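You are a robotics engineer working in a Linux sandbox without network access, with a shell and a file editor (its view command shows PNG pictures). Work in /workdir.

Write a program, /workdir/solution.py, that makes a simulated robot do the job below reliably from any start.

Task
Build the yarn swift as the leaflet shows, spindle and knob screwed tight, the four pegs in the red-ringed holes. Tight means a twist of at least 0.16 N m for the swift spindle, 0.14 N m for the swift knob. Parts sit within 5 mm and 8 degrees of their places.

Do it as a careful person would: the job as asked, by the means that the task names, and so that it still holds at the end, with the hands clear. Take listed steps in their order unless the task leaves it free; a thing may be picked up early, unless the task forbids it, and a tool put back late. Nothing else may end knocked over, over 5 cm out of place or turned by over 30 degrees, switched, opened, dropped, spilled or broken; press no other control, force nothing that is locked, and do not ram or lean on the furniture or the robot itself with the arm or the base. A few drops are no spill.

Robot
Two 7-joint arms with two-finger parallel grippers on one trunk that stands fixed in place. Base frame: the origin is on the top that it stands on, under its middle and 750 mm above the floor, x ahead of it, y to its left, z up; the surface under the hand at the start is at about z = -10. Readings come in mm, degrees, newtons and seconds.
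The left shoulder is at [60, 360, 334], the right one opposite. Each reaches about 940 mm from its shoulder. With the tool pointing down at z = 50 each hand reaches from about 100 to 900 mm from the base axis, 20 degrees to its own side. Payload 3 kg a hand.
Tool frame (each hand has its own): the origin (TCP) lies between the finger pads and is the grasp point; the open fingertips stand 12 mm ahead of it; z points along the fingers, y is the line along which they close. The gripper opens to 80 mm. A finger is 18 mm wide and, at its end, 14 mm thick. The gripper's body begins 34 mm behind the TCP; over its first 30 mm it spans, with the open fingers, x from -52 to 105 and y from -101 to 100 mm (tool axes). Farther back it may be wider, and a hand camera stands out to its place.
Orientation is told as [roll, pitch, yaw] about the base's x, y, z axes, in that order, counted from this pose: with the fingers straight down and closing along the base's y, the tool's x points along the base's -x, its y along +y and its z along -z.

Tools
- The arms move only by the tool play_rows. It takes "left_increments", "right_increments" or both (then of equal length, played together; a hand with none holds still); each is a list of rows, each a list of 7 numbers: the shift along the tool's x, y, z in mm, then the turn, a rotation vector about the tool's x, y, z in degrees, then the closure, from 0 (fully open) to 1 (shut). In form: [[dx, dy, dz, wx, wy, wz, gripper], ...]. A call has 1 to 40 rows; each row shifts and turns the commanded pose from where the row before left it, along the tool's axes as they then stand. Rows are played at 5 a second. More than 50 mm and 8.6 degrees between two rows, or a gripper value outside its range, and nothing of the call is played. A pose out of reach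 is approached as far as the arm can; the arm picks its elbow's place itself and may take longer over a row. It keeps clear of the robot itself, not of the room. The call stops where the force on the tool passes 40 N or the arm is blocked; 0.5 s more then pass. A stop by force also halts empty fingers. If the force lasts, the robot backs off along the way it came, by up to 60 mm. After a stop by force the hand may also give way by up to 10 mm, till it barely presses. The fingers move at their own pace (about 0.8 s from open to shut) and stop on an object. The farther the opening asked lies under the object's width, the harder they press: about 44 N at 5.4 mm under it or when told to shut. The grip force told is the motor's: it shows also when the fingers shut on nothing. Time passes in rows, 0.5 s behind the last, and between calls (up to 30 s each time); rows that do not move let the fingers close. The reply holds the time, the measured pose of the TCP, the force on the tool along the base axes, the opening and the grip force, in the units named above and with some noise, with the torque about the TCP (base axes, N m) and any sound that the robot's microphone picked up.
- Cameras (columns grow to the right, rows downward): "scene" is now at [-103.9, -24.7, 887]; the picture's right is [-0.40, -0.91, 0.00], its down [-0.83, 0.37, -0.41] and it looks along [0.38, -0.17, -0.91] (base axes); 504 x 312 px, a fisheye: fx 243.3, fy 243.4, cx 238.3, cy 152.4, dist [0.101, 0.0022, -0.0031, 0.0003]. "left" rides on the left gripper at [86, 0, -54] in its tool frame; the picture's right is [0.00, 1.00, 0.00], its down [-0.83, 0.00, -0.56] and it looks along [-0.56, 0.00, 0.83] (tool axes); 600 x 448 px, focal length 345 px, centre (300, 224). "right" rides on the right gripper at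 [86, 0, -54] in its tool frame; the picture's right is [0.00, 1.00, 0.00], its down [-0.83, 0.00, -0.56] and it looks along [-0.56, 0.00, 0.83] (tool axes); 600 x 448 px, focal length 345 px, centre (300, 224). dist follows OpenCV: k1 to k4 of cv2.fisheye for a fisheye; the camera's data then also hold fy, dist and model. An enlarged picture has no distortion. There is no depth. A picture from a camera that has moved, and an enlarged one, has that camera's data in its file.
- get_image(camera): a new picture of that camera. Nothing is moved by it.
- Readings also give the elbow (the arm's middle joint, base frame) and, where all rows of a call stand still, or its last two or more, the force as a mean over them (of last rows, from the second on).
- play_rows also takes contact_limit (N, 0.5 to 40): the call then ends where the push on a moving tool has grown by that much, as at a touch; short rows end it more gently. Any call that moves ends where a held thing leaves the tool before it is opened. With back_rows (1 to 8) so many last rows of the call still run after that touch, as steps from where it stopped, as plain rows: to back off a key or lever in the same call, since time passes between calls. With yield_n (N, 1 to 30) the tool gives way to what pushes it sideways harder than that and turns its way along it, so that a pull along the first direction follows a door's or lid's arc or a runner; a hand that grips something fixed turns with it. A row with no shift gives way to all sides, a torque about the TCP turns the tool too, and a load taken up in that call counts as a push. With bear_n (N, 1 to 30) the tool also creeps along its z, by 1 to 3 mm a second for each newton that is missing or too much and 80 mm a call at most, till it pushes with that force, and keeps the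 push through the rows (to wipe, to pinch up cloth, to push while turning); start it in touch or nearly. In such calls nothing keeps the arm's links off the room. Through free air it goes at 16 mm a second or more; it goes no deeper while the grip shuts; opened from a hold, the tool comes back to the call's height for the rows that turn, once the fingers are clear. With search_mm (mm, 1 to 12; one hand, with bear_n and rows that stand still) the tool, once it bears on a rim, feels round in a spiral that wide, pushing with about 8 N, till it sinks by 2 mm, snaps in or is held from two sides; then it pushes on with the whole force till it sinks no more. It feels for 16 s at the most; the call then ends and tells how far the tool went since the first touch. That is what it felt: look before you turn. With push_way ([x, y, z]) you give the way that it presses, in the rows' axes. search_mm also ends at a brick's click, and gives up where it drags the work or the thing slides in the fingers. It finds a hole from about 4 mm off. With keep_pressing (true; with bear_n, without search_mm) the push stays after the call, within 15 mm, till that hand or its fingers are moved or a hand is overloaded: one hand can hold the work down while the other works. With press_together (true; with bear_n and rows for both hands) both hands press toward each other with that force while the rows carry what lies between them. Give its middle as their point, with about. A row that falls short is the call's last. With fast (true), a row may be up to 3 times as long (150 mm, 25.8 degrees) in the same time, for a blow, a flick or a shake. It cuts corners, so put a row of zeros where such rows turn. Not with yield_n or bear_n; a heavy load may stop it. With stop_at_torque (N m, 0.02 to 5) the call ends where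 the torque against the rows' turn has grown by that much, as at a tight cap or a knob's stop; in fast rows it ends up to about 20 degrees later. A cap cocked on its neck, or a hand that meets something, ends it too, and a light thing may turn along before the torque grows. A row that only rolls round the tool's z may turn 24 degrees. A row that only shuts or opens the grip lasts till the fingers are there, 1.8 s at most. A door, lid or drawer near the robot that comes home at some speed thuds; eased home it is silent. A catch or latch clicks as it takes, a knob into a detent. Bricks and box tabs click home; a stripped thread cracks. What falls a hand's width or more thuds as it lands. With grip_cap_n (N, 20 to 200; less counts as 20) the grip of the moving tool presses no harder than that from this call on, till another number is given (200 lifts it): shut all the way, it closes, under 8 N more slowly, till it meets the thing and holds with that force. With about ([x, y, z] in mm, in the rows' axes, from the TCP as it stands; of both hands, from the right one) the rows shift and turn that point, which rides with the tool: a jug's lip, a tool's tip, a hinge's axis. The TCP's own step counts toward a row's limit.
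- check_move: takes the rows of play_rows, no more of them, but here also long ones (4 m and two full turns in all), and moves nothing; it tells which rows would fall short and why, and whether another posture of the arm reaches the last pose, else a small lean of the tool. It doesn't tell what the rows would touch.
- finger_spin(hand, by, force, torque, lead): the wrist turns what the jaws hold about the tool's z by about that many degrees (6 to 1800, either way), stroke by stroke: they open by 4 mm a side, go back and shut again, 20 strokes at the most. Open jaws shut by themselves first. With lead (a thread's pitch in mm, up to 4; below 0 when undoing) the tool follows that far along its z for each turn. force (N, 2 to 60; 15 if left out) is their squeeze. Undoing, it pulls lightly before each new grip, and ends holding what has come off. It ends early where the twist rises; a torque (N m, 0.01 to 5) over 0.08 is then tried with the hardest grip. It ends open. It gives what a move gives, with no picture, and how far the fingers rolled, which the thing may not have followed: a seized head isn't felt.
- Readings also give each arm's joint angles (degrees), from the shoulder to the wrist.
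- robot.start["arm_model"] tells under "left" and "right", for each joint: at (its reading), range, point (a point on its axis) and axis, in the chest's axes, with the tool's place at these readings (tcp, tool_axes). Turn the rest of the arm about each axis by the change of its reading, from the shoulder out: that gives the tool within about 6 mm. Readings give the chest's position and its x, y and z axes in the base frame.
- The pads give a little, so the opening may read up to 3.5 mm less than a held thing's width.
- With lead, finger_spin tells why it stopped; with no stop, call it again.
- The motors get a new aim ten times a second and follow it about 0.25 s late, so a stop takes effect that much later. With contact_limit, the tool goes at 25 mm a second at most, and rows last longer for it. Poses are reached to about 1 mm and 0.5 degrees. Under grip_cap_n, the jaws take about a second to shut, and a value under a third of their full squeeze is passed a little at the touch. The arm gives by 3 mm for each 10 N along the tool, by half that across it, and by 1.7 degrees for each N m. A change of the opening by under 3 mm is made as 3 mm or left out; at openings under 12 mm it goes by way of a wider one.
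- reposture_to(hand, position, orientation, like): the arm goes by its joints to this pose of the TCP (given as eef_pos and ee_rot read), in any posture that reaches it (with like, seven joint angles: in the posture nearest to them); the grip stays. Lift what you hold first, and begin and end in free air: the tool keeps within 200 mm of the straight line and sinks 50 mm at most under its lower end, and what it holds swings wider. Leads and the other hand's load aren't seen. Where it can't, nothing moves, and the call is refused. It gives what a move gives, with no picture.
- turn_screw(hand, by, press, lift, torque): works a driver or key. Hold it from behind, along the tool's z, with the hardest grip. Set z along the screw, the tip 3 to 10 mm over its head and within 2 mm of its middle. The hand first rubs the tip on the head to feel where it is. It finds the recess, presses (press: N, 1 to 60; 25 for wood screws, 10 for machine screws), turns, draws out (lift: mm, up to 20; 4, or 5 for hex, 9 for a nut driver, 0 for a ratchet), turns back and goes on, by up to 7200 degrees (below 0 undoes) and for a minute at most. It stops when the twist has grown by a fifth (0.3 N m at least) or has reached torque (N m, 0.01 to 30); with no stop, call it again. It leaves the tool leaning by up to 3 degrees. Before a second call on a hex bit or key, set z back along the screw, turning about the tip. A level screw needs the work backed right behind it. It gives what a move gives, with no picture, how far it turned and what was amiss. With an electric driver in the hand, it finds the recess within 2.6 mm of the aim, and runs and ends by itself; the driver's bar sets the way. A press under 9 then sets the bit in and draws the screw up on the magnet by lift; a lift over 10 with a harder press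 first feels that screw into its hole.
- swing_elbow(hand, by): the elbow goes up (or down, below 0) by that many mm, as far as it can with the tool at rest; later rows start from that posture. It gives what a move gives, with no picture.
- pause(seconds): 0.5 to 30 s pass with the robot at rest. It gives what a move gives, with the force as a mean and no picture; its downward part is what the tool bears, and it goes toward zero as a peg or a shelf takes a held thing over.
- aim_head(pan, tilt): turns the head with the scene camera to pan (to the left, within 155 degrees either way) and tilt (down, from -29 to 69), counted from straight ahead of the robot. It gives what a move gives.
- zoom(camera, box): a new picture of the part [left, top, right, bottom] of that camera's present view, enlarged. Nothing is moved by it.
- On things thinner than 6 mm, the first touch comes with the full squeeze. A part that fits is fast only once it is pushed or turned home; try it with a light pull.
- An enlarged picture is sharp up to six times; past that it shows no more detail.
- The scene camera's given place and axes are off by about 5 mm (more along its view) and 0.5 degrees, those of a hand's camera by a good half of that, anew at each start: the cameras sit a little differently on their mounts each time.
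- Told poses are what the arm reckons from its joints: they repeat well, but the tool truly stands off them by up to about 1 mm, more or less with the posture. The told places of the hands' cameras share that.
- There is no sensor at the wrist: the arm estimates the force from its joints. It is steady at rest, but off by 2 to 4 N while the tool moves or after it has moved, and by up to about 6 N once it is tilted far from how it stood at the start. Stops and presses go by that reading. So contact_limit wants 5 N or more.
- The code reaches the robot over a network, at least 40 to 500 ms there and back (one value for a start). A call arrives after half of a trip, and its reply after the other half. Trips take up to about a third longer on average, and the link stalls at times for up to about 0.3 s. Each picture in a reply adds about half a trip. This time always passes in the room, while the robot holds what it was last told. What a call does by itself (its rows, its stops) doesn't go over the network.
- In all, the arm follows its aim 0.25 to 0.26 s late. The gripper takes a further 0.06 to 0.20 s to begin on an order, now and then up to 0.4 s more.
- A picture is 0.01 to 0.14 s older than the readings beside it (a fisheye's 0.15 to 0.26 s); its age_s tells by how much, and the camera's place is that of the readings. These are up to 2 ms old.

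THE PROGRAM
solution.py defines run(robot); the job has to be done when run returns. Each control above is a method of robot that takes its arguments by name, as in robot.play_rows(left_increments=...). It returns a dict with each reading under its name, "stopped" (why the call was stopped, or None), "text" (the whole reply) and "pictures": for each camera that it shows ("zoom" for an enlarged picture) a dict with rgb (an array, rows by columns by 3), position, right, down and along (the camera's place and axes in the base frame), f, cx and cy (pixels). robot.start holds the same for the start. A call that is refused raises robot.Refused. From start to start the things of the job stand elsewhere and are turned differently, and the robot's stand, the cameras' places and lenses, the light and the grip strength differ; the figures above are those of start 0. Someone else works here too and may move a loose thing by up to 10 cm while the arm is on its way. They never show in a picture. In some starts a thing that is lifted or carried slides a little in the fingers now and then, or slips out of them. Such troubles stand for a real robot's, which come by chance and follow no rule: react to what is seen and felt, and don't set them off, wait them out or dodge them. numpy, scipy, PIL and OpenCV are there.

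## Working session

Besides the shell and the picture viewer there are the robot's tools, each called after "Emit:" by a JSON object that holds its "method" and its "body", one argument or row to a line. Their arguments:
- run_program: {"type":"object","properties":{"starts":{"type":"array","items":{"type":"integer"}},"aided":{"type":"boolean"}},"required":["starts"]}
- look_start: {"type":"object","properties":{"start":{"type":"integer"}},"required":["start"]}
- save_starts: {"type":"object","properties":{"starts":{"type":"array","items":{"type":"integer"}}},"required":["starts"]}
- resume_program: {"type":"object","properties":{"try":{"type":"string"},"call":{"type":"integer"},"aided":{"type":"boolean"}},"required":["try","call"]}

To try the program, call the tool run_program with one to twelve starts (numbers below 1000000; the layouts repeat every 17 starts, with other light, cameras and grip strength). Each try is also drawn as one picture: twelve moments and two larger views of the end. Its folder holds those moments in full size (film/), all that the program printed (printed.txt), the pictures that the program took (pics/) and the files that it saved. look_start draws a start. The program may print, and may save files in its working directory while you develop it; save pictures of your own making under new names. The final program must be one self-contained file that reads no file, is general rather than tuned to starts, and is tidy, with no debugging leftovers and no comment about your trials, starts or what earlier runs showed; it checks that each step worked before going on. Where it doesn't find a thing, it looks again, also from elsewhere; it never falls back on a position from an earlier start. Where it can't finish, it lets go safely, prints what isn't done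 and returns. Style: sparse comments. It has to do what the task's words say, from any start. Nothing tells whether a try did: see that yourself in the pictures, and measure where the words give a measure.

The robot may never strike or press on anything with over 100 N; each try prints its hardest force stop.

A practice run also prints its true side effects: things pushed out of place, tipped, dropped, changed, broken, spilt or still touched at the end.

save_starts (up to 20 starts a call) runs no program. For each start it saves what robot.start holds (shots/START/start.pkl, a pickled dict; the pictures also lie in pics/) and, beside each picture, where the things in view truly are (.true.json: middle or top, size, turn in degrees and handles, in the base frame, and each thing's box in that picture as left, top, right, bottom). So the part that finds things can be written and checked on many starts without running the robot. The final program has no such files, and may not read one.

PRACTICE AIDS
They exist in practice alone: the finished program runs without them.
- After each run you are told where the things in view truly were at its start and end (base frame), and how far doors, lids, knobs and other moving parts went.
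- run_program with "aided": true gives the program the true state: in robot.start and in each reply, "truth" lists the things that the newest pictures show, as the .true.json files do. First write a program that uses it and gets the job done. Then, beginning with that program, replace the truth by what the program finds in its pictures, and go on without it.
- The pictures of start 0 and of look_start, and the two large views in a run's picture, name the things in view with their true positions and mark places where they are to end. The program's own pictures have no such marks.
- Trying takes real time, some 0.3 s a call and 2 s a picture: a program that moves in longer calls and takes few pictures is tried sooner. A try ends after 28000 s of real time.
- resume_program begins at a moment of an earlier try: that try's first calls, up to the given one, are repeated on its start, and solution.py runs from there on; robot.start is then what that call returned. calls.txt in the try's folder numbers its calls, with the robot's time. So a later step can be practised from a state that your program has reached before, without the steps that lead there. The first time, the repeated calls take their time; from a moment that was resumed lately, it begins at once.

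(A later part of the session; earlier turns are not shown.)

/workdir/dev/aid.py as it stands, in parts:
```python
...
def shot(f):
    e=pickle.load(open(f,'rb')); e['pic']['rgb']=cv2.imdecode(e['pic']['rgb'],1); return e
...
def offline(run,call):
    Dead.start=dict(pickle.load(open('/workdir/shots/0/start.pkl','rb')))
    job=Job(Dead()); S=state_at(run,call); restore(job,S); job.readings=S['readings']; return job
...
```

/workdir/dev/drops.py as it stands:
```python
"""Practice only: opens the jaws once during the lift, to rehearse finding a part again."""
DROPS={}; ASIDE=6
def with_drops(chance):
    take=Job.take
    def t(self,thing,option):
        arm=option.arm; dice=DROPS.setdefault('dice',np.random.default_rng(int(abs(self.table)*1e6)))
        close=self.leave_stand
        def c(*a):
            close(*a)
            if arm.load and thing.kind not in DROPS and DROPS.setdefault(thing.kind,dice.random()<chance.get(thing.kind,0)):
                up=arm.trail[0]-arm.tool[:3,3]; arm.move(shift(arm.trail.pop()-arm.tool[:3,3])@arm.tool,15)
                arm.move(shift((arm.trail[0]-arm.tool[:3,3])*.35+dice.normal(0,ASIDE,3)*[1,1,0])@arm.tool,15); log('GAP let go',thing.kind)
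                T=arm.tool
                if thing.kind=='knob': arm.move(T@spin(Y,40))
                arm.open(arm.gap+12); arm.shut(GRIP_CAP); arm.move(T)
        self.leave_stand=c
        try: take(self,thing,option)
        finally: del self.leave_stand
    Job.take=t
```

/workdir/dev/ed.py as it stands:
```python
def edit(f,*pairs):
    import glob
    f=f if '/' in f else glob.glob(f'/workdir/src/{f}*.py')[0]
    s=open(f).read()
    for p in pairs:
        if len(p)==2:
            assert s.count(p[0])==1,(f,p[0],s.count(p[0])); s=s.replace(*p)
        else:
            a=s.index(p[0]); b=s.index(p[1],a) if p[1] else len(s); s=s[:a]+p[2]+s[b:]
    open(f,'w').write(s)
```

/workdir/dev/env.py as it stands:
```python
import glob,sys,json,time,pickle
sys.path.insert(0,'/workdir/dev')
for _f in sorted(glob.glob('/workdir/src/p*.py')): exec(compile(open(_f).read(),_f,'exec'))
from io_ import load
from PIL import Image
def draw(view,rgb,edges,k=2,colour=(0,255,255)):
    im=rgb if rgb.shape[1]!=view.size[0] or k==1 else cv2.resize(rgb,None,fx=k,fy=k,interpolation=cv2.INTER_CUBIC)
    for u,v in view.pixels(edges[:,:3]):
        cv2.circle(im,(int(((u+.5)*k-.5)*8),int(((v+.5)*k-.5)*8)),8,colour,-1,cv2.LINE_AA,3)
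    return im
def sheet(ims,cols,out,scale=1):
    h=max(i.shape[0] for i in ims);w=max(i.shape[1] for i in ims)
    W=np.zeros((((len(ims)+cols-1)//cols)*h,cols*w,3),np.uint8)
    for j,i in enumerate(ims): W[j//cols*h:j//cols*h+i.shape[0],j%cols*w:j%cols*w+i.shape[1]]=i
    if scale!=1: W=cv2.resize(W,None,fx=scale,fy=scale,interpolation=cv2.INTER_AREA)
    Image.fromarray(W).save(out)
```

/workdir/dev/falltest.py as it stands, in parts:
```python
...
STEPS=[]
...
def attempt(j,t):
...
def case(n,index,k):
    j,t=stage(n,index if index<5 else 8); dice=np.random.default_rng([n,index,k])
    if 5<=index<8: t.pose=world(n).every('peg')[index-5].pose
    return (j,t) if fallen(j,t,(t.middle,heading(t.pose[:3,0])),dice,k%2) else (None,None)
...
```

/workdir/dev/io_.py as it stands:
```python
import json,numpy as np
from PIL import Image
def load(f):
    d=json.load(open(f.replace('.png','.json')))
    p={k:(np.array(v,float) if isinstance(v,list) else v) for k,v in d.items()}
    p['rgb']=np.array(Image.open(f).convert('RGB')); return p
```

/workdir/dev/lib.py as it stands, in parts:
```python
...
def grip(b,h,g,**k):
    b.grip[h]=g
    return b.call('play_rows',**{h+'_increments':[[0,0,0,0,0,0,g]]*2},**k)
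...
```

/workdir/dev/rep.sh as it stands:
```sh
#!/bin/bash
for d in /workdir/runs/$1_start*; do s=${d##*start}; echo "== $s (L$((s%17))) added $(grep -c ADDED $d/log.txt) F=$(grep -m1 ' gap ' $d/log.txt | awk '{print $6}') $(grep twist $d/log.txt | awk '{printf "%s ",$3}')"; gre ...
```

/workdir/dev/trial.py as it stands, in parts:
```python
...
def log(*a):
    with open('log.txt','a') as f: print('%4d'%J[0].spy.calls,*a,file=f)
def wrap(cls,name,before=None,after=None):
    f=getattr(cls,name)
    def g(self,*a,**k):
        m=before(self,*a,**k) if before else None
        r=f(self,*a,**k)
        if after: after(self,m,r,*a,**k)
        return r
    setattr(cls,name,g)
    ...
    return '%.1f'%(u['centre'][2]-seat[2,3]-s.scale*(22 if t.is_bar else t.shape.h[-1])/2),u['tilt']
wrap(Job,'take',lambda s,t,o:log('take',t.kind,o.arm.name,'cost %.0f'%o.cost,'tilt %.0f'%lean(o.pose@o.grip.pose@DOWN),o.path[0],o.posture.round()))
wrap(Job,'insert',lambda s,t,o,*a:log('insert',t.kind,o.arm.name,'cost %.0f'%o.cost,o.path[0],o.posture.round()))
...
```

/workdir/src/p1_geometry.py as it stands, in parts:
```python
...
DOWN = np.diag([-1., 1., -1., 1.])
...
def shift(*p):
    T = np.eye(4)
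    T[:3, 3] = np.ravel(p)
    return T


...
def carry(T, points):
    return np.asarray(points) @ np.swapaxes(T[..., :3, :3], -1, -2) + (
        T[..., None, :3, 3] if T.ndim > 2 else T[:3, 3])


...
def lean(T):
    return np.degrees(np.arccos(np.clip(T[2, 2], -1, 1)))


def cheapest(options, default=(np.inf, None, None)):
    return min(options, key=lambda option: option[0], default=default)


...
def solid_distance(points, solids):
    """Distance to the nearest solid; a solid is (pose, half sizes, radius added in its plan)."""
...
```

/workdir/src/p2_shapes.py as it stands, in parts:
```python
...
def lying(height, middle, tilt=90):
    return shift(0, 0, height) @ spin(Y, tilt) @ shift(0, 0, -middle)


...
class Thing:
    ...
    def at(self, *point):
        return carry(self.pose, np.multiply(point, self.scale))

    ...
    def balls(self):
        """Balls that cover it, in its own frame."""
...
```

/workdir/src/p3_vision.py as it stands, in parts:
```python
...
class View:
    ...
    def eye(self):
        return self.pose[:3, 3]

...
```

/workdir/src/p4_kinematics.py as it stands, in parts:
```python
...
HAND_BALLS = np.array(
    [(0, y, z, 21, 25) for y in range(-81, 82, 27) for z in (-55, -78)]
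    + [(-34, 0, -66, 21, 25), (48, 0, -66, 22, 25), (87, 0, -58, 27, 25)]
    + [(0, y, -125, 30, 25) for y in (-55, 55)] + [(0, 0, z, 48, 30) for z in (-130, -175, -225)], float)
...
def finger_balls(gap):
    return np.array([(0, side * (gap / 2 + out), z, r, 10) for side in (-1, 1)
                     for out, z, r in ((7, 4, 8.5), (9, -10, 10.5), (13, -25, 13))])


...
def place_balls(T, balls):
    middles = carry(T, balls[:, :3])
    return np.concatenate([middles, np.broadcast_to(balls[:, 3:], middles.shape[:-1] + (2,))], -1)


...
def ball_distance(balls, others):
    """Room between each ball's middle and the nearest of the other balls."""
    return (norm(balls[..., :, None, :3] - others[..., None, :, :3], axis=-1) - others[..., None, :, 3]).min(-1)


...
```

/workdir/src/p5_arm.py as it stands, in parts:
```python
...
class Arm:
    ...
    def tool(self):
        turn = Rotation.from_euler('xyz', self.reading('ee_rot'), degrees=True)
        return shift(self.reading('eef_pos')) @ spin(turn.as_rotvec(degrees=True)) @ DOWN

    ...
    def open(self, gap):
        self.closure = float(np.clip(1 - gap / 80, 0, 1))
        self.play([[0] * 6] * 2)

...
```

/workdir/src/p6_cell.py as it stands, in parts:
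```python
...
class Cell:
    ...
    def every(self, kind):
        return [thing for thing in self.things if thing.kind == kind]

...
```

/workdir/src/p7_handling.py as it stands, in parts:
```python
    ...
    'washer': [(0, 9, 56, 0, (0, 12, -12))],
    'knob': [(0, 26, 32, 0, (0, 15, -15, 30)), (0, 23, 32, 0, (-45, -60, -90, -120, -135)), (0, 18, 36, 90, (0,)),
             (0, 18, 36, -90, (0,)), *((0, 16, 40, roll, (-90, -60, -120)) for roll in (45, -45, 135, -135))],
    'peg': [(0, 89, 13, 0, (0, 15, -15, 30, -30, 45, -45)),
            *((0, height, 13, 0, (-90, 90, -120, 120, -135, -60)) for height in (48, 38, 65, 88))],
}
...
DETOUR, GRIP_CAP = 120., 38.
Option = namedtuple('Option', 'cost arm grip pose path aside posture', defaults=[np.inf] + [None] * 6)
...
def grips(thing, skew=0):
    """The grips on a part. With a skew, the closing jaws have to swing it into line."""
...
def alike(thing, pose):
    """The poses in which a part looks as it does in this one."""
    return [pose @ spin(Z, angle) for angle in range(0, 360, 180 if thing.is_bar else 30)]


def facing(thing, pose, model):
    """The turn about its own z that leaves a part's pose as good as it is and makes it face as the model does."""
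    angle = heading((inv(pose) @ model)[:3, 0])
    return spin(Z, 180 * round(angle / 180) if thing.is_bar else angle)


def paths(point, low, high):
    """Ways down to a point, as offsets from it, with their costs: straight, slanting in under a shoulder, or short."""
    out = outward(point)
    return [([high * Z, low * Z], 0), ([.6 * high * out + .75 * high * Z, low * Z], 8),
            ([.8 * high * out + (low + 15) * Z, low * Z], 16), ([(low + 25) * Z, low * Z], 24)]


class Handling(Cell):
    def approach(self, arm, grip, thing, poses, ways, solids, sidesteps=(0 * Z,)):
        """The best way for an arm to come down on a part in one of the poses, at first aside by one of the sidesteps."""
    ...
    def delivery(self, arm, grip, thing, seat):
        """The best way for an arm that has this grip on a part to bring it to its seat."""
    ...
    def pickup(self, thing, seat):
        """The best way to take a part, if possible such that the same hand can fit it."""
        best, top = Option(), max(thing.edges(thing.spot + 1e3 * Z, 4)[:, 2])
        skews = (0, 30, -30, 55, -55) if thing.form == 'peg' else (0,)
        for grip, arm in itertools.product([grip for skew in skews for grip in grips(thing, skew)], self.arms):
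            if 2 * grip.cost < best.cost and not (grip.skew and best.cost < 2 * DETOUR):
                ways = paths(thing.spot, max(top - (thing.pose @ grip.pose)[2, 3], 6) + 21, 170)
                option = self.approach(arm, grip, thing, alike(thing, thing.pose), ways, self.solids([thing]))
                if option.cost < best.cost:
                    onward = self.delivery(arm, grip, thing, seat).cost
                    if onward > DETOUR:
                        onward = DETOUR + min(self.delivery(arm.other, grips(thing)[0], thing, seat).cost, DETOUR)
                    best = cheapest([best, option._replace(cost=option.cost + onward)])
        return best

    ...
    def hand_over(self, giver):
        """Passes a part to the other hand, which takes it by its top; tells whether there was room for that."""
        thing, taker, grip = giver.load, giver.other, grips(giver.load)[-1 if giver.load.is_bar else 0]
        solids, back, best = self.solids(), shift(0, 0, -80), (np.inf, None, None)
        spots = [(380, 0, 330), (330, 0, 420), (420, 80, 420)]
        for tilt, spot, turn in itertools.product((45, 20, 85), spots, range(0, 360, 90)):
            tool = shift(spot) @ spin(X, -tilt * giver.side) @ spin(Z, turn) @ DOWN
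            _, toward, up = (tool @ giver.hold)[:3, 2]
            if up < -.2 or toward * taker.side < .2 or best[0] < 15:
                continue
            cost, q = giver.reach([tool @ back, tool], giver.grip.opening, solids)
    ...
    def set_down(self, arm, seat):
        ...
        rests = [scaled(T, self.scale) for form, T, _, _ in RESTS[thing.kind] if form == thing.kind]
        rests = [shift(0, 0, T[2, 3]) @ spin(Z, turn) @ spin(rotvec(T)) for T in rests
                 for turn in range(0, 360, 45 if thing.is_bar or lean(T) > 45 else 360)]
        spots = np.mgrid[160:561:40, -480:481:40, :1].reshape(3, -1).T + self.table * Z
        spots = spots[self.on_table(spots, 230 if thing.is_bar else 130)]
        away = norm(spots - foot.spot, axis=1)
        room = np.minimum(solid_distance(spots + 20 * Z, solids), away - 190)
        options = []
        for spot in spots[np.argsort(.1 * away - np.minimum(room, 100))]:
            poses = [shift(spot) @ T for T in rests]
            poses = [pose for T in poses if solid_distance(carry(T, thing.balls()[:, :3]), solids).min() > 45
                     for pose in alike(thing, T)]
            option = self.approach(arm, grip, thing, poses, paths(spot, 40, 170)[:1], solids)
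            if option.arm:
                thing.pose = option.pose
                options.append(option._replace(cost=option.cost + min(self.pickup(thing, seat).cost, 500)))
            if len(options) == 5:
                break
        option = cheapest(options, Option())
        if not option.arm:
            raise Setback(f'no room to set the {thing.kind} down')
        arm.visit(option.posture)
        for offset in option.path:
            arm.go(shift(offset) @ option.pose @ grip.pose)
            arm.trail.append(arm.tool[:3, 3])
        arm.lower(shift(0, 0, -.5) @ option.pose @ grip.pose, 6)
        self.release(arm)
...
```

```bash
cd /workdir; J=/tmp/bash_jobs.1000/12efcc527779; cat $J/rc $J/stdout 2>/dev/null; pgrep -af falltest | cut -c1-100; wc -l /tmp/g[01].txt; cat /tmp/g[01].txt | grep -v ^ok | cut -c1-140
```

```text
0
4 near 5/34;5 near 6/34;8 near 2/34;FAIL 2 4 0 knob [  93. -241.] not_be_reached 24s
FAIL 2 5 2 peg [ 74. -58.] not_be_reached 42s
FAIL 4 4 2 knob [168. -25.] not_be_reached 4s
FAIL 8 4 0 knob [  66. -208.] not_be_reached L13 down _the_knob_down down _the_knob_down down _the_knob_down down _the_knob_down 4
FAIL 14 4 0 knob [102. -47.] not_be_reached L16 down _the_knob_down down _the_knob_down down _the_knob_down 43s
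FAIL 14 4 2 knob [112. -35.] not_be_reached L13 down _the_knob_down down _the_knob_down down _the_knob_down down _the_knob_down 48
FAIL 1 5 2 peg [ 78. -38.] not_be_reached 39s
FAIL 3 5 0 peg [ 22. -90.] L30 down r_the_left_arm down r_the_left_arm down r_the_left_arm down r_the_left_arm down r_the_left_arm
FAIL 5 8 2 peg [ 54. -66.] not_be_reached 45s
FAIL 11 5 0 peg [224.  41.] not_be_reached 13s
FAIL 11 5 2 peg [141.  19.] not_be_reached 10s
FAIL 13 5 0 peg [ 372. -248.] not_be_reached 45s
FAIL 13 8 2 peg [ 233. -341.] R8 down R8 down R8 down R8 down R8 down t_to_its_place R8 down R8 down R8 down R8 down R8 down t_to_
  54 /tmp/g0.txt
  48 /tmp/g1.txt
 102 total
FAIL 2 4 0 knob [  93. -241.] not_be_reached 24s
FAIL 2 5 2 peg [ 74. -58.] not_be_reached 42s
FAIL 4 4 2 knob [168. -25.] not_be_reached 4s
FAIL 8 4 0 knob [  66. -208.] not_be_reached L13 down _the_knob_down down _the_knob_down down _the_knob_down down _the_knob_down 44s
FAIL 14 4 0 knob [102. -47.] not_be_reached L16 down _the_knob_down down _the_knob_down down _the_knob_down 43s
FAIL 14 4 2 knob [112. -35.] not_be_reached L13 down _the_knob_down down _the_knob_down down _the_knob_down down _the_knob_down 48s
FAIL 1 5 2 peg [ 78. -38.] not_be_reached 39s
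FAIL 3 5 0 peg [ 22. -90.] L30 down r_the_left_arm down r_the_left_arm down r_the_left_arm down r_the_left_arm down r_the_left_arm 66s
FAIL 5 8 2 peg [ 54. -66.] not_be_reached 45s
FAIL 11 5 0 peg [224.  41.] not_be_reached 13s
FAIL 11 5 2 peg [141.  19.] not_be_reached 10s
FAIL 13 5 0 peg [ 372. -248.] not_be_reached 45s
FAIL 13 8 2 peg [ 233. -341.] R8 down R8 down R8 down R8 down R8 down t_to_its_place R8 down R8 down R8 down R8 down R8 down t_to_its_place 
```

```bash
cd /workdir; python - <<'E'
exec(open('dev/ed.py').read())
edit('p7',("def facing(thing, pose, model):",'''def receiving(thing):
    """The grip with which a hand takes a part over from the other one."""
    return grips(thing)[-1 if thing.is_bar else 0]


def leaves_room(thing, grip):
    """Whether a part can be taken over from this grip."""
    giver, taker = (place_balls(g.pose, np.vstack([HAND_BALLS, finger_balls(g.opening)])) for g in (grip, receiving(thing)))
    room = ball_distance(place_balls(np.array(alike(thing, np.eye(4))), taker), giver) - taker[:, 3]
    return room.min(1).max() > 12


def facing(thing, pose, model):'''),
("""                        onward = DETOUR + min(self.delivery(arm.other, grips(thing)[0], thing, seat).cost, DETOUR)
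""","""                        onward = DETOUR + relayed[arm] + 40 * (not leaves_room(thing, grip))
"""),
("""        skews = (0, 30,""","""        relayed = {arm: min(self.delivery(arm.other, grips(thing)[0], thing, seat).cost, DETOUR) for arm in self.arms}
        skews = (0, 30,"""),
("grips(giver.load)[-1 if giver.load.is_bar else 0]","receiving(giver.load)"),
("        for spot in spots[np.argsort(.1 * away","        option = cheapest(options, Option())",
"""        for spot, rest in itertools.product(spots[np.argsort(.1 * away - np.minimum(room, 100))], rests):
            pose = shift(spot) @ rest
            if len(options) < 14 and solid_distance(carry(pose, thing.balls()[:, :3]), solids).min() > 45:
                option = self.approach(arm, grip, thing, alike(thing, pose), paths(spot, 40, 170)[:1], solids)
                if option.arm:
                    thing.pose = option.pose
                    options.append(option._replace(cost=option.cost + min(self.pickup(thing, seat).cost, 500)))
"""))
E
cat > /tmp/c.py <<'E'
import sys; sys.argv=sys.argv[:1]
exec(open('/workdir/dev/falltest.py').read())
for k in ('spindle','peg','dark arm','knob','washer'):
  for s in (.93,1.08):
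    t=Thing(k,k,np.eye(4),s); print(k,s,''.join(str(int(leaves_room(t,g))) for g in grips(t)))
j,t=case(13,8,2); t0=time.time(); print(attempt(j,t),STEPS,time.time()-t0)
t=Thing('knob','knob',np.eye(4),1.)
for i,g in enumerate(grips(t)):
    L=[(lean(p@g.pose@DOWN),(place_balls(p@g.pose,HAND_BALLS)@[0,0,1,-1,0]).min()) for p in alike(t,lying(16,20)) if abs((p@g.pose)[2,1])<.15 and lean(p@g.pose@DOWN)<50]
    print(i,np.array(L).ravel(),end=' ')
E
OMP_NUM_THREADS=1 python /tmp/c.py | cut -c1-700
```

```text
spindle 0.93 0111111110000
spindle 1.08 0111111111000
peg 0.93 0000000101110101110001010000000
peg 1.08 0000000101110101111001010000000
dark arm 0.93 000001111110
dark arm 1.08 000001111111
knob 0.93 00000000000000000000000
knob 1.08 00000000000000000000000
washer 0.93 000
washer 1.08 000
True ['R8', 'down', 'L6'] 22.595659255981445
0 [] 1 [] 2 [] 3 [] 4 [45. 18.] 5 [30. 35.] 6 [ 0. 47.] 7 [30. -4.] 8 [ 45. -32.] 9 [30. -4.  0. 47. 30. 35.] 10 [30. 35.  0. 47. 30. -4.] 11 [ 0. 47.] 12 [30. 35.] 13 [30. -4.] 14 [ 0. 47.] 15 [30. 35.] 16 [30. -4.] 17 [ 0. 47.] 18 [30. 35.] 19 [30. -4.] 20 [ 0. 47.] 21 [30. 35.] 22 [30. -4.] 
```

```bash
cd /workdir; grep -n "leaves_room\|receiving" src/p7_handling.py | wc -l; python - <<'E'
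exec(open('dev/ed.py').read())
edit('p7',("(-45, -60, -90, -120, -135)","(-45, -60, -90, 90, 120, 135)"),("roll, (-90, -60, -120))","roll, (-90, -60, -45))"),("(-90, 90, -120, 120, -135, -60)","(-90, 90, 120, 135, -60)"))
E
sed -n 4,16p src/p7_handling.py
cat > solution.py <<'E'
exec(open('/workdir/dev/trial.py').read()); exec(open('/workdir/dev/drops.py').read()); STOP['setbacks']=14
with_drops({'washer':.5,'knob':1,'peg':1}); ASIDE=14
E
cat >> dev/trial.py <<'E'
wrap(Job,'turn_cross',lambda s,t:s.cross,lambda s,m,r,t:log('turn_cross',r,'%.0f>%.0f'%(m,s.cross)))
E
sed -i "s/'tilt %.0f'%lean(o.pose@o.grip.pose@DOWN),/'tilt %.0f'%lean(o.pose@o.grip.pose@DOWN),'grip %d skew %d'%([np.allclose(o.grip.pose,g.pose) for g in grips(t)].index(True),o.grip.skew),/" dev/trial.py; sed -i 's/set_down"/set_down\\|turn_cross"/' dev/rep.sh; python -c "exec(open('solution.py').read())"
```

```text
5

# Where the jaws may take a part: offset along its x, height, width between the pads, the hand's roll round x and its tilts.
GRIPS = {
    'spindle': [(0, 101, 12, 0, (0,)), (0, 42, 36, 0, (-90, -75, -105, -120)), (0, 30, 36, 0, (105, 120)),
                (0, 52, 36, 0, (-90, -75, -60, 90, 75, 60))],
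    'washer': [(0, 9, 56, 0, (0, 12, -12))],
    'knob': [(0, 26, 32, 0, (0, 15, -15, 30)), (0, 23, 32, 0, (-45, -60, -90, 90, 120, 135)), (0, 18, 36, 90, (0,)),
             (0, 18, 36, -90, (0,)), *((0, 16, 40, roll, (-90, -60, -45)) for roll in (45, -45, 135, -135))],
    'peg': [(0, 89, 13, 0, (0, 15, -15, 30, -30, 45, -45)),
            *((0, height, 13, 0, (-90, 90, 120, 135, -60)) for height in (48, 38, 65, 88))],
}
GRIPS['dark arm'] = GRIPS['pale arm'] = [(36, 15, 30, 0, (0,)), (46, 15, 30, 0, (0, 15, -15, 30)), (-60, 11, 22, 90, (0, -15)),
                                         (-60, 11, 22, -90, (0, -15)), (46, 7, 30, 180, (0, 15)), (-60, 15, 30, 0, (0,))]
```

Emit:
{"method": "run_program", "body": {
  "starts": [183,174,175,178,185,179],
  "aided": true
}}

```text
start 183: the program ran to its end; ended at 2239 s after 1064 calls; force stops 0; side effects: none; picture: runs/047_start183/film.png
truly, at the start (base frame, mm): limestone swift foot middle [387.0, 166.0, 26.0], turned -174.0 degrees; brass washer middle [400.0, 4.0, 17.0], turned -129.0 degrees; dark swift arm middle [443.0, 288.0, 3.0], turned -3.0 degrees; pale swift arm middle [467.0, 454.0, 3.0], turned 24.0 degrees; skein peg middle [338.0, -193.0, 52.0], turned -111.0 degrees; skein peg middle [322.0, -237.0, 52.0], turned -111.0 degrees; skein peg middle [305.0, -280.0, 52.0], turned -111.0 degrees; skein peg middle [289.0, -324.0, 52.0], turned -111.0 degrees; swift spindle middle [239.0, 91.0, 10.0], turned -132.0 degrees; swift knob middle [291.0, -112.0, 10.0], turned -115.0 degrees; leaflet middle [571.0, -221.0, 136.0], turned -90.0 degrees; peg block middle [314.0, -259.0, 3.0], turned -111.0 degrees; washer block middle [400.0, 4.0, 8.0], turned -129.0 degrees
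truly, at the end (base frame, mm): limestone swift foot middle [388.0, 167.0, 26.0], turned -173.0 degrees; dark swift arm middle [388.0, 167.0, 139.0], turned -90.0 degrees; pale swift arm middle [389.0, 166.0, 139.0], turned -180.0 degrees; skein peg middle [351.0, -204.0, 67.0], turned -111.0 degrees; skein peg middle [322.0, -237.0, 52.0], turned -111.0 degrees; skein peg middle [305.0, -281.0, 52.0], turned -111.0 degrees; skein peg middle [289.0, -325.0, 52.0], turned -111.0 degrees; swift knob middle [388.0, 167.0, 168.0], turned 59.0 degrees; peg block middle [314.0, -259.0, 3.0], turned -111.0 degrees; leaflet middle [572.0, -221.0, 136.0], turned -91.0 degrees; washer block middle [400.0, 6.0, 8.0], turned -128.0 degrees

start 174: the program ran to its end; ended at 944 s after 473 calls; force stops 0; side effects: none; picture: runs/047_start174/film.png
truly, at the start (base frame, mm): limestone swift foot middle [198.0, 162.0, 32.0], turned 159.0 degrees; brass washer middle [432.0, 9.0, 23.0], turned -58.0 degrees; dark swift arm middle [354.0, 406.0, 7.0], turned 173.0 degrees; pale swift arm middle [478.0, 548.0, 7.0], turned -177.0 degrees; skein peg middle [264.0, -20.0, 63.0], turned -85.0 degrees; skein peg middle [268.0, -74.0, 63.0], turned -85.0 degrees; skein peg middle [273.0, -128.0, 63.0], turned -85.0 degrees; skein peg middle [278.0, -182.0, 63.0], turned -85.0 degrees; swift spindle middle [405.0, -155.0, 14.0], turned -107.0 degrees; swift knob middle [188.0, -2.0, 14.0], turned -47.0 degrees; leaflet middle [688.0, -143.0, 126.0], turned -78.0 degrees; washer block middle [432.0, 9.0, 12.0], turned -58.0 degrees; peg block middle [271.0, -101.0, 6.0], turned -85.0 degrees
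truly, at the end (base frame, mm): limestone swift foot middle [198.0, 162.0, 32.0], turned 159.0 degrees; dark swift arm middle [198.0, 162.0, 164.0], turned 75.0 degrees; pale swift arm middle [198.0, 161.0, 164.0], turned 165.0 degrees; skein peg middle [264.0, -20.0, 63.0], turned -85.0 degrees; skein peg middle [268.0, -74.0, 63.0], turned -85.0 degrees; skein peg middle [273.0, -128.0, 63.0], turned -85.0 degrees; skein peg middle [278.0, -182.0, 63.0], turned -85.0 degrees; swift spindle middle [198.0, 162.0, 123.0], turned -107.0 degrees; swift knob middle [77.0, -69.0, 12.0], turned -60.0 degrees; washer block middle [426.0, 1.0, 12.0], turned -58.0 degrees; peg block middle [271.0, -101.0, 6.0], turned -85.0 degrees; leaflet middle [688.0, -143.0, 126.0], turned -78.0 degrees

start 175: the program ran to its end; ended at 1441 s after 774 calls; force stops 0; side effects: none; picture: runs/047_start175/film.png
truly, at the start (base frame, mm): limestone swift foot middle [386.0, 263.0, 30.0], turned -108.0 degrees; brass washer middle [450.0, 87.0, 21.0], turned -113.0 degrees; dark swift arm middle [333.0, 411.0, 5.0], turned 5.0 degrees; pale swift arm middle [383.0, 562.0, 5.0], turned 20.0 degrees; skein peg middle [160.0, 39.0, 59.0], turned -104.0 degrees; skein peg middle [147.0, -11.0, 59.0], turned -104.0 degrees; skein peg middle [135.0, -61.0, 59.0], turned -104.0 degrees; skein peg middle [122.0, -111.0, 59.0], turned -104.0 degrees; swift spindle middle [438.0, -66.0, 13.0], turned 91.0 degrees; swift knob middle [241.0, 192.0, 13.0], turned -5.0 degrees; leaflet middle [664.0, 66.0, 122.0], turned -79.0 degrees; washer block middle [450.0, 87.0, 11.0], turned -113.0 degrees
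truly, at the end (base frame, mm): limestone swift foot middle [390.0, 265.0, 30.0], turned -109.0 degrees; dark swift arm middle [390.0, 266.0, 154.0], turned -110.0 degrees; pale swift arm middle [391.0, 266.0, 154.0], turned -20.0 degrees; skein peg middle [259.0, 313.0, 209.0], turned 144.0 degrees; skein peg middle [439.0, 398.0, 209.0], turned 24.0 degrees; skein peg middle [50.0, -34.0, 3.0], turned -4.0 degrees; skein peg middle [342.0, 133.0, 209.0], turned 175.0 degrees; swift spindle middle [390.0, 265.0, 116.0], turned 15.0 degrees; swift knob middle [390.0, 265.0, 186.0], turned 84.0 degrees; peg block middle [141.0, -35.0, 5.0], turned -104.0 degrees; washer block middle [450.0, 86.0, 11.0], turned -123.0 degrees; leaflet middle [664.0, 66.0, 122.0], turned -79.0 degrees

start 178: the program ran to its end; ended at 1100 s after 635 calls; force stops 0; side effects: none; picture: runs/047_start178/film.png
truly, at the start (base frame, mm): limestone swift foot middle [325.0, 18.0, 35.0], turned -12.0 degrees; brass washer middle [365.0, -145.0, 26.0], turned -87.0 degrees; dark swift arm middle [374.0, 189.0, 10.0], turned -7.0 degrees; pale swift arm middle [494.0, 312.0, 10.0], turned 10.0 degrees; skein peg middle [267.0, -263.0, 63.0], turned -101.0 degrees; skein peg middle [257.0, -313.0, 63.0], turned -101.0 degrees; skein peg middle [248.0, -363.0, 63.0], turned -101.0 degrees; skein peg middle [238.0, -413.0, 63.0], turned -101.0 degrees; swift spindle middle [424.0, -255.0, 18.0], turned -167.0 degrees; swift knob middle [86.0, -188.0, 18.0], turned 7.0 degrees; leaflet middle [624.0, -361.0, 136.0], turned -90.0 degrees; peg block middle [253.0, -338.0, 10.0], turned -101.0 degrees; washer block middle [365.0, -145.0, 16.0], turned -87.0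 degrees
truly, at the end (base frame, mm): limestone swift foot middle [324.0, 18.0, 35.0], turned -12.0 degrees; brass washer middle [325.0, 18.0, 144.0], turned -116.0 degrees; dark swift arm middle [324.0, 18.0, 158.0], turned -105.0 degrees; pale swift arm middle [324.0, 18.0, 158.0], turned 165.0 degrees; skein peg middle [359.0, 153.0, 212.0], turned 62.0 degrees; skein peg middle [189.0, 53.0, 212.0], turned 36.0 degrees; skein peg middle [289.0, -117.0, 212.0], turned 63.0 degrees; skein peg middle [461.0, -17.0, 211.0], turned -177.0 degrees; swift spindle middle [324.0, 18.0, 119.0], turned -86.0 degrees; swift knob middle [324.0, 18.0, 189.0], turned -179.0 degrees
The swift is built.

start 185: the program ran to its end; ended at 1433 s after 885 calls; force stops 0; side effects: none; picture: runs/047_start185/film.png
truly, at the start (base frame, mm): limestone swift foot middle [357.0, 243.0, 35.0], turned 98.0 degrees; brass washer middle [350.0, 65.0, 26.0], turned -93.0 degrees; dark swift arm middle [373.0, 382.0, 11.0], turned 5.0 degrees; pale swift arm middle [295.0, 516.0, 11.0], turned -179.0 degrees; skein peg middle [147.0, -7.0, 64.0], turned -79.0 degrees; skein peg middle [157.0, -58.0, 64.0], turned -79.0 degrees; skein peg middle [167.0, -108.0, 64.0], turned -79.0 degrees; skein peg middle [176.0, -159.0, 64.0], turned -79.0 degrees; swift spindle middle [361.0, -59.0, 18.0], turned -107.0 degrees; swift knob middle [196.0, 253.0, 18.0], turned 179.0 degrees; leaflet middle [621.0, -176.0, 126.0], turned -72.0 degrees; washer block middle [350.0, 65.0, 16.0], turned -93.0 degrees
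truly, at the end (base frame, mm): limestone swift foot middle [357.0, 243.0, 35.0], turned 98.0 degrees; dark swift arm middle [356.0, 243.0, 160.0], turned -42.0 degrees; pale swift arm middle [356.0, 243.0, 160.0], turned -132.0 degrees; skein peg middle [450.0, 349.0, 215.0], turned -63.0 degrees; skein peg middle [250.0, 337.0, 216.0], turned -60.0 degrees; skein peg middle [463.0, 147.0, 215.0], turned -32.0 degrees; skein peg middle [262.0, 136.0, 215.0], turned -178.0 degrees; swift spindle middle [357.0, 243.0, 122.0], turned 127.0 degrees; swift knob middle [357.0, 243.0, 192.0], turned 3.0 degrees
The swift is built.

start 179: the program ran to its end; ended at 1671 s after 1023 calls; force stops 0; side effects: none; picture: runs/047_start179/film.png
truly, at the start (base frame, mm): limestone swift foot middle [504.0, 81.0, 25.0], turned 179.0 degrees; brass washer middle [394.0, -140.0, 16.0], turned -83.0 degrees; dark swift arm middle [530.0, 217.0, 1.0], turned -1.0 degrees; pale swift arm middle [444.0, 389.0, 1.0], turned 20.0 degrees; skein peg middle [172.0, -148.0, 52.0], turned -91.0 degrees; skein peg middle [170.0, -197.0, 52.0], turned -91.0 degrees; skein peg middle [169.0, -246.0, 52.0], turned -91.0 degrees; skein peg middle [168.0, -295.0, 52.0], turned -91.0 degrees; swift spindle middle [245.0, -28.0, 8.0], turned 0.0 degrees; swift knob middle [231.0, 125.0, 8.0], turned 145.0 degrees; leaflet middle [629.0, -290.0, 132.0], turned -87.0 degrees; washer block middle [394.0, -140.0, 6.0], turned -83.0 degrees
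truly, at the end (base frame, mm): limestone swift foot middle [505.0, 81.0, 25.0], turned 179.0 degrees; dark swift arm middle [505.0, 81.0, 144.0], turned -15.0 degrees; pale swift arm middle [505.0, 81.0, 144.0], turned -105.0 degrees; skein peg middle [172.0, -148.0, 52.0], turned -91.0 degrees; skein peg middle [170.0, -197.0, 52.0], turned -91.0 degrees; skein peg middle [169.0, -246.0, 52.0], turned -91.0 degrees; skein peg middle [168.0, -295.0, 52.0], turned -91.0 degrees; swift spindle middle [505.0, 81.0, 107.0], turned -165.0 degrees; swift knob middle [286.0, 151.0, 9.0], turned 47.0 degrees
```

```bash
cd /workdir; dev/rep.sh 047 22 | cut -c1-110
```

```text
== 174 (L4) added 4 F=27.2 0.34 
 242 GAP let go washer
 246 SETBACK the washer slipped out
 301 GAP let go knob
 306 set_down right
 397 SETBACK the knob is gone
 406 turn_cross False 75>75
 406 SETBACK the knob cannot be reached
 406 turn_cross False 75>75
 406 SETBACK the knob cannot be reached
 406 turn_cross False 75>75
 406 SETBACK the knob cannot be reached
 406 turn_cross False 75>75
 406 SETBACK the knob cannot be reached
 406 turn_cross False 75>75
 406 SETBACK the knob cannot be reached
 406 SETBACK the knob cannot be taken
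 441 turn_cross False 75>75
 441 SETBACK the knob cannot be reached
 441 turn_cross False 75>75
 441 SETBACK the knob cannot be reached
 441 turn_cross False 75>75
 441 SETBACK the knob cannot be reached
== 175 (L5) added 8 F=42.1 0.25 0.20 
 267 GAP let go washer
 271 SETBACK the washer slipped out
 402 GAP let go knob
 407 SETBACK the knob slipped out
 432 set_down right
 468 SETBACK the swift is not where it was
 469 set_down left
 625 GAP let go peg
 629 SETBACK the peg slipped out
 720 SETBACK the left hand did not get through
 754 turn_cross False 70>70
 754 SETBACK the peg cannot be reached
 754 turn_cross False 70>70
 754 SETBACK the peg cannot be reached
 754 turn_cross False 70>70
 754 SETBACK the peg cannot be reached
 754 turn_cross False 70>70
 754 SETBACK the peg cannot be reached
 754 turn_cross False 70>70
 754 SETBACK the peg cannot be reached
 754 SETBACK the peg cannot be taken
 773 turn_cross False 70>70
== 178 (L8) added 9 F=34.6 0.41 0.21 
 348 GAP let go knob
 353 SETBACK the knob slipped out
 477 GAP let go peg
 481 SETBACK the peg slipped out
 634 VERDICT sp 0/0/0 br 1/0/0 da 0/1/0 pa 0/1/0 kn 0/1/0 sk -2/1/3 sk -2/1/2 sk -2/1/2 sk -0/0/1
== 179 (L9) added 4 F=36.9 0.00 0.34 
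 290 GAP let go washer
 294 SETBACK the washer slipped out
 420 GAP let go knob
 425 SETBACK the knob slipped out
 441 SETBACK the knob is gone
 450 turn_cross False 165>165
 450 SETBACK the knob cannot be reached
 455 SETBACK the knob is gone
 549 SETBACK the knob was not found
 622 SETBACK the knob was not found
 678 SETBACK the knob is gone
 717 SETBACK the knob is gone
 761 SETBACK the knob is gone
 814 SETBACK the knob was not found
 853 SETBACK the knob is gone
 898 SETBACK the knob is gone
 978 SETBACK the knob was not found
1022 SETBACK the knob is gone
== 183 (L13) added 5 F=37.0 0.22 0.03 0.29 
 274 SETBACK the washer slipped out
 282 turn_cross False 0>0
 282 SETBACK the washer cannot be reached
 293 SETBACK the left hand did not get through
 352 SETBACK the dark arm slipped out
 375 SETBACK the dark arm slipped out
 465 GAP let go knob
 470 SETBACK the knob slipped out
 499 set_down right
 573 SETBACK the knob did not go in
 576 set_down left
 589 SETBACK the knob has moved
 598 SETBACK the knob has moved
 662 SETBACK the knob did not go in
 665 set_down left
 690 set_down left
 715 set_down left
 740 set_down left
 765 set_down left
 790 set_down left
 797 SETBACK the knob cannot be brought to its place
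 815 set_down left
== 185 (L15) added 9 F=26.9 0.26 0.28 
 284 GAP let go washer
 288 SETBACK the washer slipped out
 307 SETBACK the right hand did not get through
 435 GAP let go knob
 440 SETBACK the knob slipped out
 452 SETBACK no free way for the left arm
 461 SETBACK the right hand did not get through
 469 SETBACK the right hand did not get through
 483 turn_cross True 150>139
 483 SETBACK the knob cannot be reached
 494 SETBACK the right hand did not get through
 495 SETBACK the knob cannot be taken
 697 GAP let go peg
 701 SETBACK the peg slipped out
 884 VERDICT sp 0/1/0 da 1/-0/0 pa 1/-0/0 kn 0/-0/0 sk -3/0/3 sk -2/1/3 sk -1/0/1 sk -1/0/3
```

```bash
cd /workdir; awk '$1>=420 && $1<=470' runs/047_start179/log.txt | cut -c1-140; echo; awk '$1>=470 && $1<=720' runs/047_start183/log.txt | grep -v "gap\|watch" | cut -c1-125; python - <<'E'
import cv2,numpy as np,glob
def im(s,c):
    f=[f for f in sorted(glob.glob(f'/workdir/runs/047_start{s}/v/*.jpg')) if int(f[-8:-4])<=c][-1]; i=cv2.resize(cv2.imread(f),None,fx=.6,fy=.6,interpolation=cv2.INTER_AREA); cv2.putText(i,f'{s} {f[-8:-4]}',(4,16),0,.55,(0,255,255),2); return i
a=[im(*x) for x in ((179,433),(179,437),(179,439),(179,441),(183,518),(183,521),(183,533),(183,538))]
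cv2.imwrite('/tmp/s.png',np.vstack([np.hstack(a[:4]),np.hstack(a[4:])]))
E
```

```text
 420 GAP let go knob
 423   GAP right knob 41.9 0.0 play_rows [227.9 146.4  92.9]
 425 SETBACK the knob slipped out
 436  track r knob True 0.66>0.77 [189.1 -33.5   6.6] [ -98.8 -186.4    1.9]
 436 take knob right cost 169 tilt 0 grip 7 skew 0 [  0.   0. 170.] [ 69. -18.  -1. 164.  -1.  33. -74.]
 441  track r knob False 0.77>0.77 [189.1 -33.5   6.6] [0. 0. 0.]
 441 SETBACK the knob is gone
 450  track r knob True 0.51>0.74 [57.3 87.9  6.5] [-227.7  -61.1   -1.6]
 450 turn_cross False 165>165
 450 SETBACK the knob cannot be reached
 450 take knob right cost 179 tilt 40 grip 10 skew 0 [  0.   0. 170.] [ 82.  11.  -3. 129.  33.  70.  28.]
 455  track r knob False 0.74>0.74 [57.3 87.9  6.5] [0. 0. 0.]
 455 SETBACK the knob is gone
 464  track r knob False 0.65>0.65 [288.  151.9   5.8] [0. 0. 0.]

 470 SETBACK the knob slipped out
 478  track l knob True 0.65>0.83 [408.8 -86.9   7.8] [-2.2  0.6  3.6]
 478 take knob right cost 188 tilt 26 grip 8 skew 0 [  0.   0. 170.] [ 36.   5.  -4. 136.  23.  59.  35.]
 487  track r knob True 0.83>0.79 [409.6 -86.7   8.6] [0.8 0.2 0.8]
 489  track r knob True 0.79>0.82 [409.3 -86.4   8.3] [-0.3  0.3 -0.3]
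 499  inspect knob 0.81 [-1.3  0.   0.6 -0.   0.1  0.1]
 499 hand_over right
 499 set_down right
 503  short 0.9
 506 take knob left cost 64 tilt 45 grip 4 skew 0 [  0.   0. 170.] [ 76.  27.   1. 104.  -9.  93.  -9.]
 514  track l knob True 0.81>0.74 [195.4 -98.6   8.3] [-4.6 -1.8 -0.3]
 516  track l knob True 0.74>0.77 [195.2 -98.9   7.1] [-0.2 -0.3 -1.2]
 526  inspect knob 0.77 [ 0.4  0.3  0.1  0.1  2.2 -0.1]
 526 insert knob left cost 32 [  0.   0. 100.] [  27.   13.    4.  110.   -0.  103. -179.]
 530  inspect knob 0.67 [ 0.3  0.  -0.3  0.  -3.  -0. ]
 535  inspect knob 0.65 [-0.  -0.4  0.2  0.1 -0.  -0.1]
 542   stopped play_rows row 8 (left): force on tool changed 
 543   stopped play_rows row 3 (left): force on tool changed 
 543  short 6.3
 547   stopped play_rows row 7 (left): force on tool changed 
 548   stopped play_rows row 3 (left): force on tool changed 
 548  short 6.3
 552   stopped play_rows row 7 (left): force on tool changed 
 553   stopped play_rows row 3 (left): force on tool changed 
 553  short 6.0
 557   stopped play_rows row 7 (left): force on tool changed 
 558   stopped play_rows row 3 (left): force on tool changed 
 558  short 6.1
 562   stopped play_rows row 7 (left): force on tool changed 
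 563   stopped play_rows row 3 (left): force on tool changed 
 563  short 6.3
 567   stopped play_rows row 7 (left): force on tool changed 
 568   stopped play_rows row 4 (left): force on tool changed 
 568  short 6.4
 572   stopped play_rows row 7 (left): force on tool changed 
 573   stopped play_rows row 3 (left): force on tool changed 
 573  short 6.3
 573 SETBACK the knob did not go in
 576 set_down left
 580  short 0.5
 583 take knob left cost 65 tilt 45 grip 4 skew 0 [  0.   0. 170.] [-2. 35. -2. 91. -2. 99. -3.]
 587  track l knob True 0.65>0.73 [579.3 399.7   8.2] [ 2.6 -0.3 -0.4]
 589  track l knob True 0.73>0.59 [579.3 399.7   7.5] [-0.  -0.  -0.7]
 589 SETBACK the knob has moved
 590 take knob left cost 64 tilt 31 grip 4 skew 0 [  0.   0. 170.] [ -2.  26.  -2. 104.  -1.  82.  -3.]
 594  track l knob True 0.59>0.68 [579.4 400.    7.7] [0.1 0.3 0.2]
 598  track l knob True 0.68>0.71 [579.2 399.8   7.1] [-0.2 -0.1 -0.6]
 598 SETBACK the knob has moved
 599 take knob left cost 68 tilt 50 grip 4 skew 0 [  0.   0. 170.] [ -2.  39.  -2.  86.  -2. 105.  -3.]
 604  track l knob True 0.71>0.64 [579.1 400.    9.3] [-0.1  0.2  2.2]
 606  track l knob True 0.64>0.62 [579.2 399.6   8.6] [ 0.1 -0.4 -0.7]
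 618  inspect knob 0.76 [-1.7 -0.1  1.4 -0.2  3.3  0.2]
 618 insert knob left cost 36 [  0.   0. 100.] [  18.    3.   -7.  127.   29.   91. -150.]
 621  inspect knob 0.75 [ 0.2  0.2 -0.3 -0.  -0.  -0. ]
 624  inspect knob 0.74 [ 0.3 -0.1  0.   0.   0.  -0. ]
 631   stopped play_rows row 7 (left): force on tool changed 
 632   stopped play_rows row 3 (left): force on tool changed 
 632  short 6.0
 636   stopped play_rows row 8 (left): force on tool changed 
 637   stopped play_rows row 3 (left): force on tool changed 
 637  short 6.1
 641   stopped play_rows row 7 (left): force on tool changed 
 642   stopped play_rows row 3 (left): force on tool changed 
 642  short 6.1
 646   stopped play_rows row 7 (left): force on tool changed 
 647   stopped play_rows row 3 (left): force on tool changed 
 647  short 6.0
 651   stopped play_rows row 7 (left): force on tool changed 
 652   stopped play_rows row 3 (left): force on tool changed 
 652  short 6.1
 656   stopped play_rows row 6 (left): force on tool changed 
 657   stopped play_rows row 4 (left): force on tool changed 
 657  short 6.3
 661   stopped play_rows row 7 (left): force on tool changed 
 662   stopped play_rows row 3 (left): force on tool changed 
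 662  short 6.1
 662 SETBACK the knob did not go in
 665 set_down left
 669  short 1.1
 672 take knob left cost 68 tilt 45 grip 4 skew 0 [  0.   0. 170.] [-2. 35. -2. 91. -2. 99. -3.]
 676  track l knob True 0.74>0.54 [578.  400.   10.4] [ 1.3 -0.   1.8]
 678  track l knob True 0.54>0.54 [578.1 400.    8.3] [ 0.1  0.  -2.1]
 690  inspect knob 0.79 [-0.4 -0.  -0.1  0.1  6.2 -0.1]
 690 hand_over left
 690 set_down left
 694  short 1.2
 697 take knob left cost 68 tilt 45 grip 4 skew 0 [  0.   0. 170.] [-2. 35. -2. 91. -2. 99. -3.]
 701  track l knob True 0.79>0.52 [577.7 399.6  10.2] [ 0.9 -0.4  1.6]
 703  track l knob True 0.52>0.54 [577.9 399.7   8.6] [ 0.2  0.1 -1.6]
 715  inspect knob 0.80 [-1.4  0.4  0.9  0.   5.7 -0.1]
 715 hand_over left
 715 set_down left
 719  short -0.0
```

View /tmp/s.png

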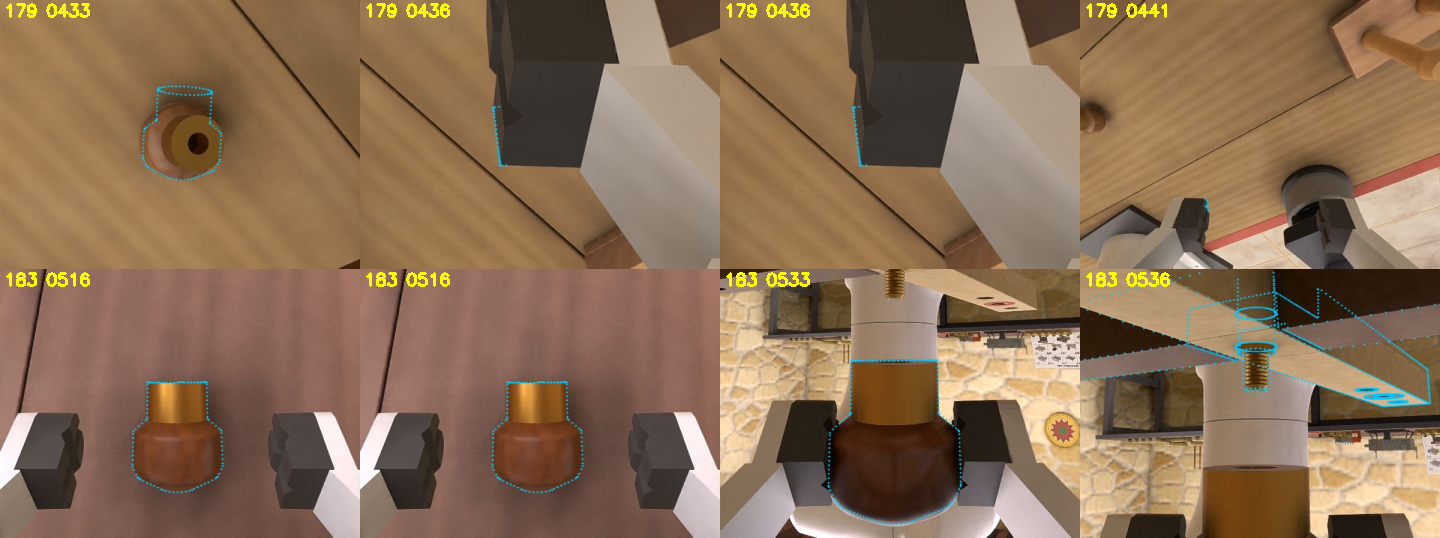

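```bash
cd /workdir; awk '$1>=400' runs/047_start183/log.txt | grep "watch\|ADDED\|insert\|SETBACK" | cut -c1-70 | head -40; cat > /tmp/c.py <<'E'
exec(open('/workdir/dev/env.py').read()); exec(open('/workdir/dev/aid.py').read())
np.set_printoptions(precision=1,suppress=True,linewidth=200)
for c in (526,530,531,535,536,618,621,624,625):
    try: e=shot(f'/workdir/runs/047_start183/d/{c:04d}.pkl')
    except Exception: continue
    j=offline('047_start183',c+1); k=j.every('knob')[0]; a=j.arms[0]; j.readings=e['readings']; k.pose=a.tool@a.hold
    print(c,[(t['name'][-5:],(k.at(0,0,18) if 'knob' in t['name'] else j.built[1].at(0,0,62.5))-t['centre'],t['tilt'],round(lean(k.pose))) for t in e['truth'] if 'knob' in t['name'] or 'spindle' in t['name']],np.array(e['pic']['along']),j.built[0].spot,j.scale)
E
python /tmp/c.py
```

```text
 404  watch dark arm 0.61 [ 0.4 -0.5] 0.0 dz 0.0
 408  watch dark arm 0.58 [-0.1 -0.1] 0.0 dz -0.0
 414  watch dark arm 0.60 [-0.4  0.6] 0.0 dz -0.0
 414 ADDED dark arm t=864
 433 insert pale arm left cost 2 [  0.   0. 100.] [  36.  -19.    7.  
 438  watch pale arm 0.43 [-0.1 -0.6] -0.0 dz -0.0
 441  watch pale arm 0.40 [ 0.2 -0.1] 0.2 dz -0.0
 448  watch pale arm 0.53 [ 0.2 -0.1] 0.0 dz -0.1
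 448 ADDED pale arm t=929
 470 SETBACK the knob slipped out
 526 insert knob left cost 32 [  0.   0. 100.] [  27.   13.    4.  110
 531  watch knob 0.69 [ 0.2 -0.4] -0.1 dz -0.0
 536  watch knob 0.73 [ 1.4 -0.4] -0.1 dz -0.1
 573 SETBACK the knob did not go in
 589 SETBACK the knob has moved
 598 SETBACK the knob has moved
 618 insert knob left cost 36 [  0.   0. 100.] [  18.    3.   -7.  127
 622  watch knob 0.71 [-1.7  0.9] 0.3 dz -0.0
 625  watch knob 0.74 [2.4 1.1] 0.1 dz -0.1
 662 SETBACK the knob did not go in
 797 SETBACK the knob cannot be brought to its place
 828 SETBACK the knob has moved
 837 SETBACK the knob has moved
 857 insert knob left cost 40 [  0.   0. 100.] [  39.   11.    2.  114
 861  watch knob 0.65 [-2.6 -1.6] -0.4 dz 0.0
 864  watch knob 0.68 [ 1.1 -1.5] 0.3 dz -0.0
 901 SETBACK the knob did not go in
 905 insert knob left cost 40 [  0.   0. 100.] [  29.  -14.  -21.  145
 910  watch knob 0.65 [-1.   2.6] -0.1 dz -0.0
 913  watch knob 0.66 [1.1 1. ] -0.3 dz -0.1
1042 ADDED knob t=2196
1063 SETBACK the peg slipped out
526 [('indle', array([-0.1, -0.1,  0. ]), 0, 95), (' knob', array([-0.4,  0.1,  0.1]), 95, 95)] [-0.   0.2 -1. ] [386.9 165.9  -6.3] 0.9309138156505603
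530 [('indle', array([ 0.1, -0.5,  0. ]), 0, 3), (' knob', array([ 0. ,  0.3, -0. ]), 0, 3)] [-0.9  0.5 -0.1] [387.1 165.5  -6.3] 0.9309138156505603
531 [('indle', array([ 0.1, -0.5,  0. ]), 0, 3), (' knob', array([ 0. ,  0.3, -0. ]), 0, 3)] [-0.9  0.5 -0.1] [387.1 165.5  -6.3] 0.9309138156505603
535 [('indle', array([ 1.5, -0.8,  0. ]), 0, 0), (' knob', array([-0. ,  0.8, -0.8]), 3, 0)] [-0.9  0.5 -0.2] [388.5 165.2  -6.3] 0.9309138156505603
536 [('indle', array([ 1.5, -0.8,  0. ]), 0, 0), (' knob', array([-0. ,  0.8, -0.8]), 3, 0)] [-0.9  0.5 -0.2] [388.5 165.2  -6.3] 0.9309138156505603
618 [('indle', array([ 1.5, -0.8,  0. ]), 0, 94), (' knob', array([ 0.3,  0.2, -0. ]), 94, 94)] [-0.2 -0.  -1. ] [388.5 165.2  -6.3] 0.9309138156505603
621 [('indle', array([-0.2,  0.1,  0. ]), 0, 0), (' knob', array([ 0.5,  0.6, -0. ]), 0, 0)] [-0.9 -0.5 -0.1] [386.8 166.1  -6.3] 0.9309138156505603
624 [('indle', array([2.3, 1.2, 0. ]), 0, 0), (' knob', array([ 0.5, -0. ,  0.1]), 0, 0)] [-0.9 -0.5 -0.1] [389.3 167.2  -6.3] 0.9309138156505603
625 [('indle', array([2.3, 1.2, 0. ]), 0, 0), (' knob', array([ 0.5, -0. ,  0.1]), 0, 0)] [-0.9 -0.5 -0.1] [389.3 167.2  -6.3] 0.9309138156505603
```

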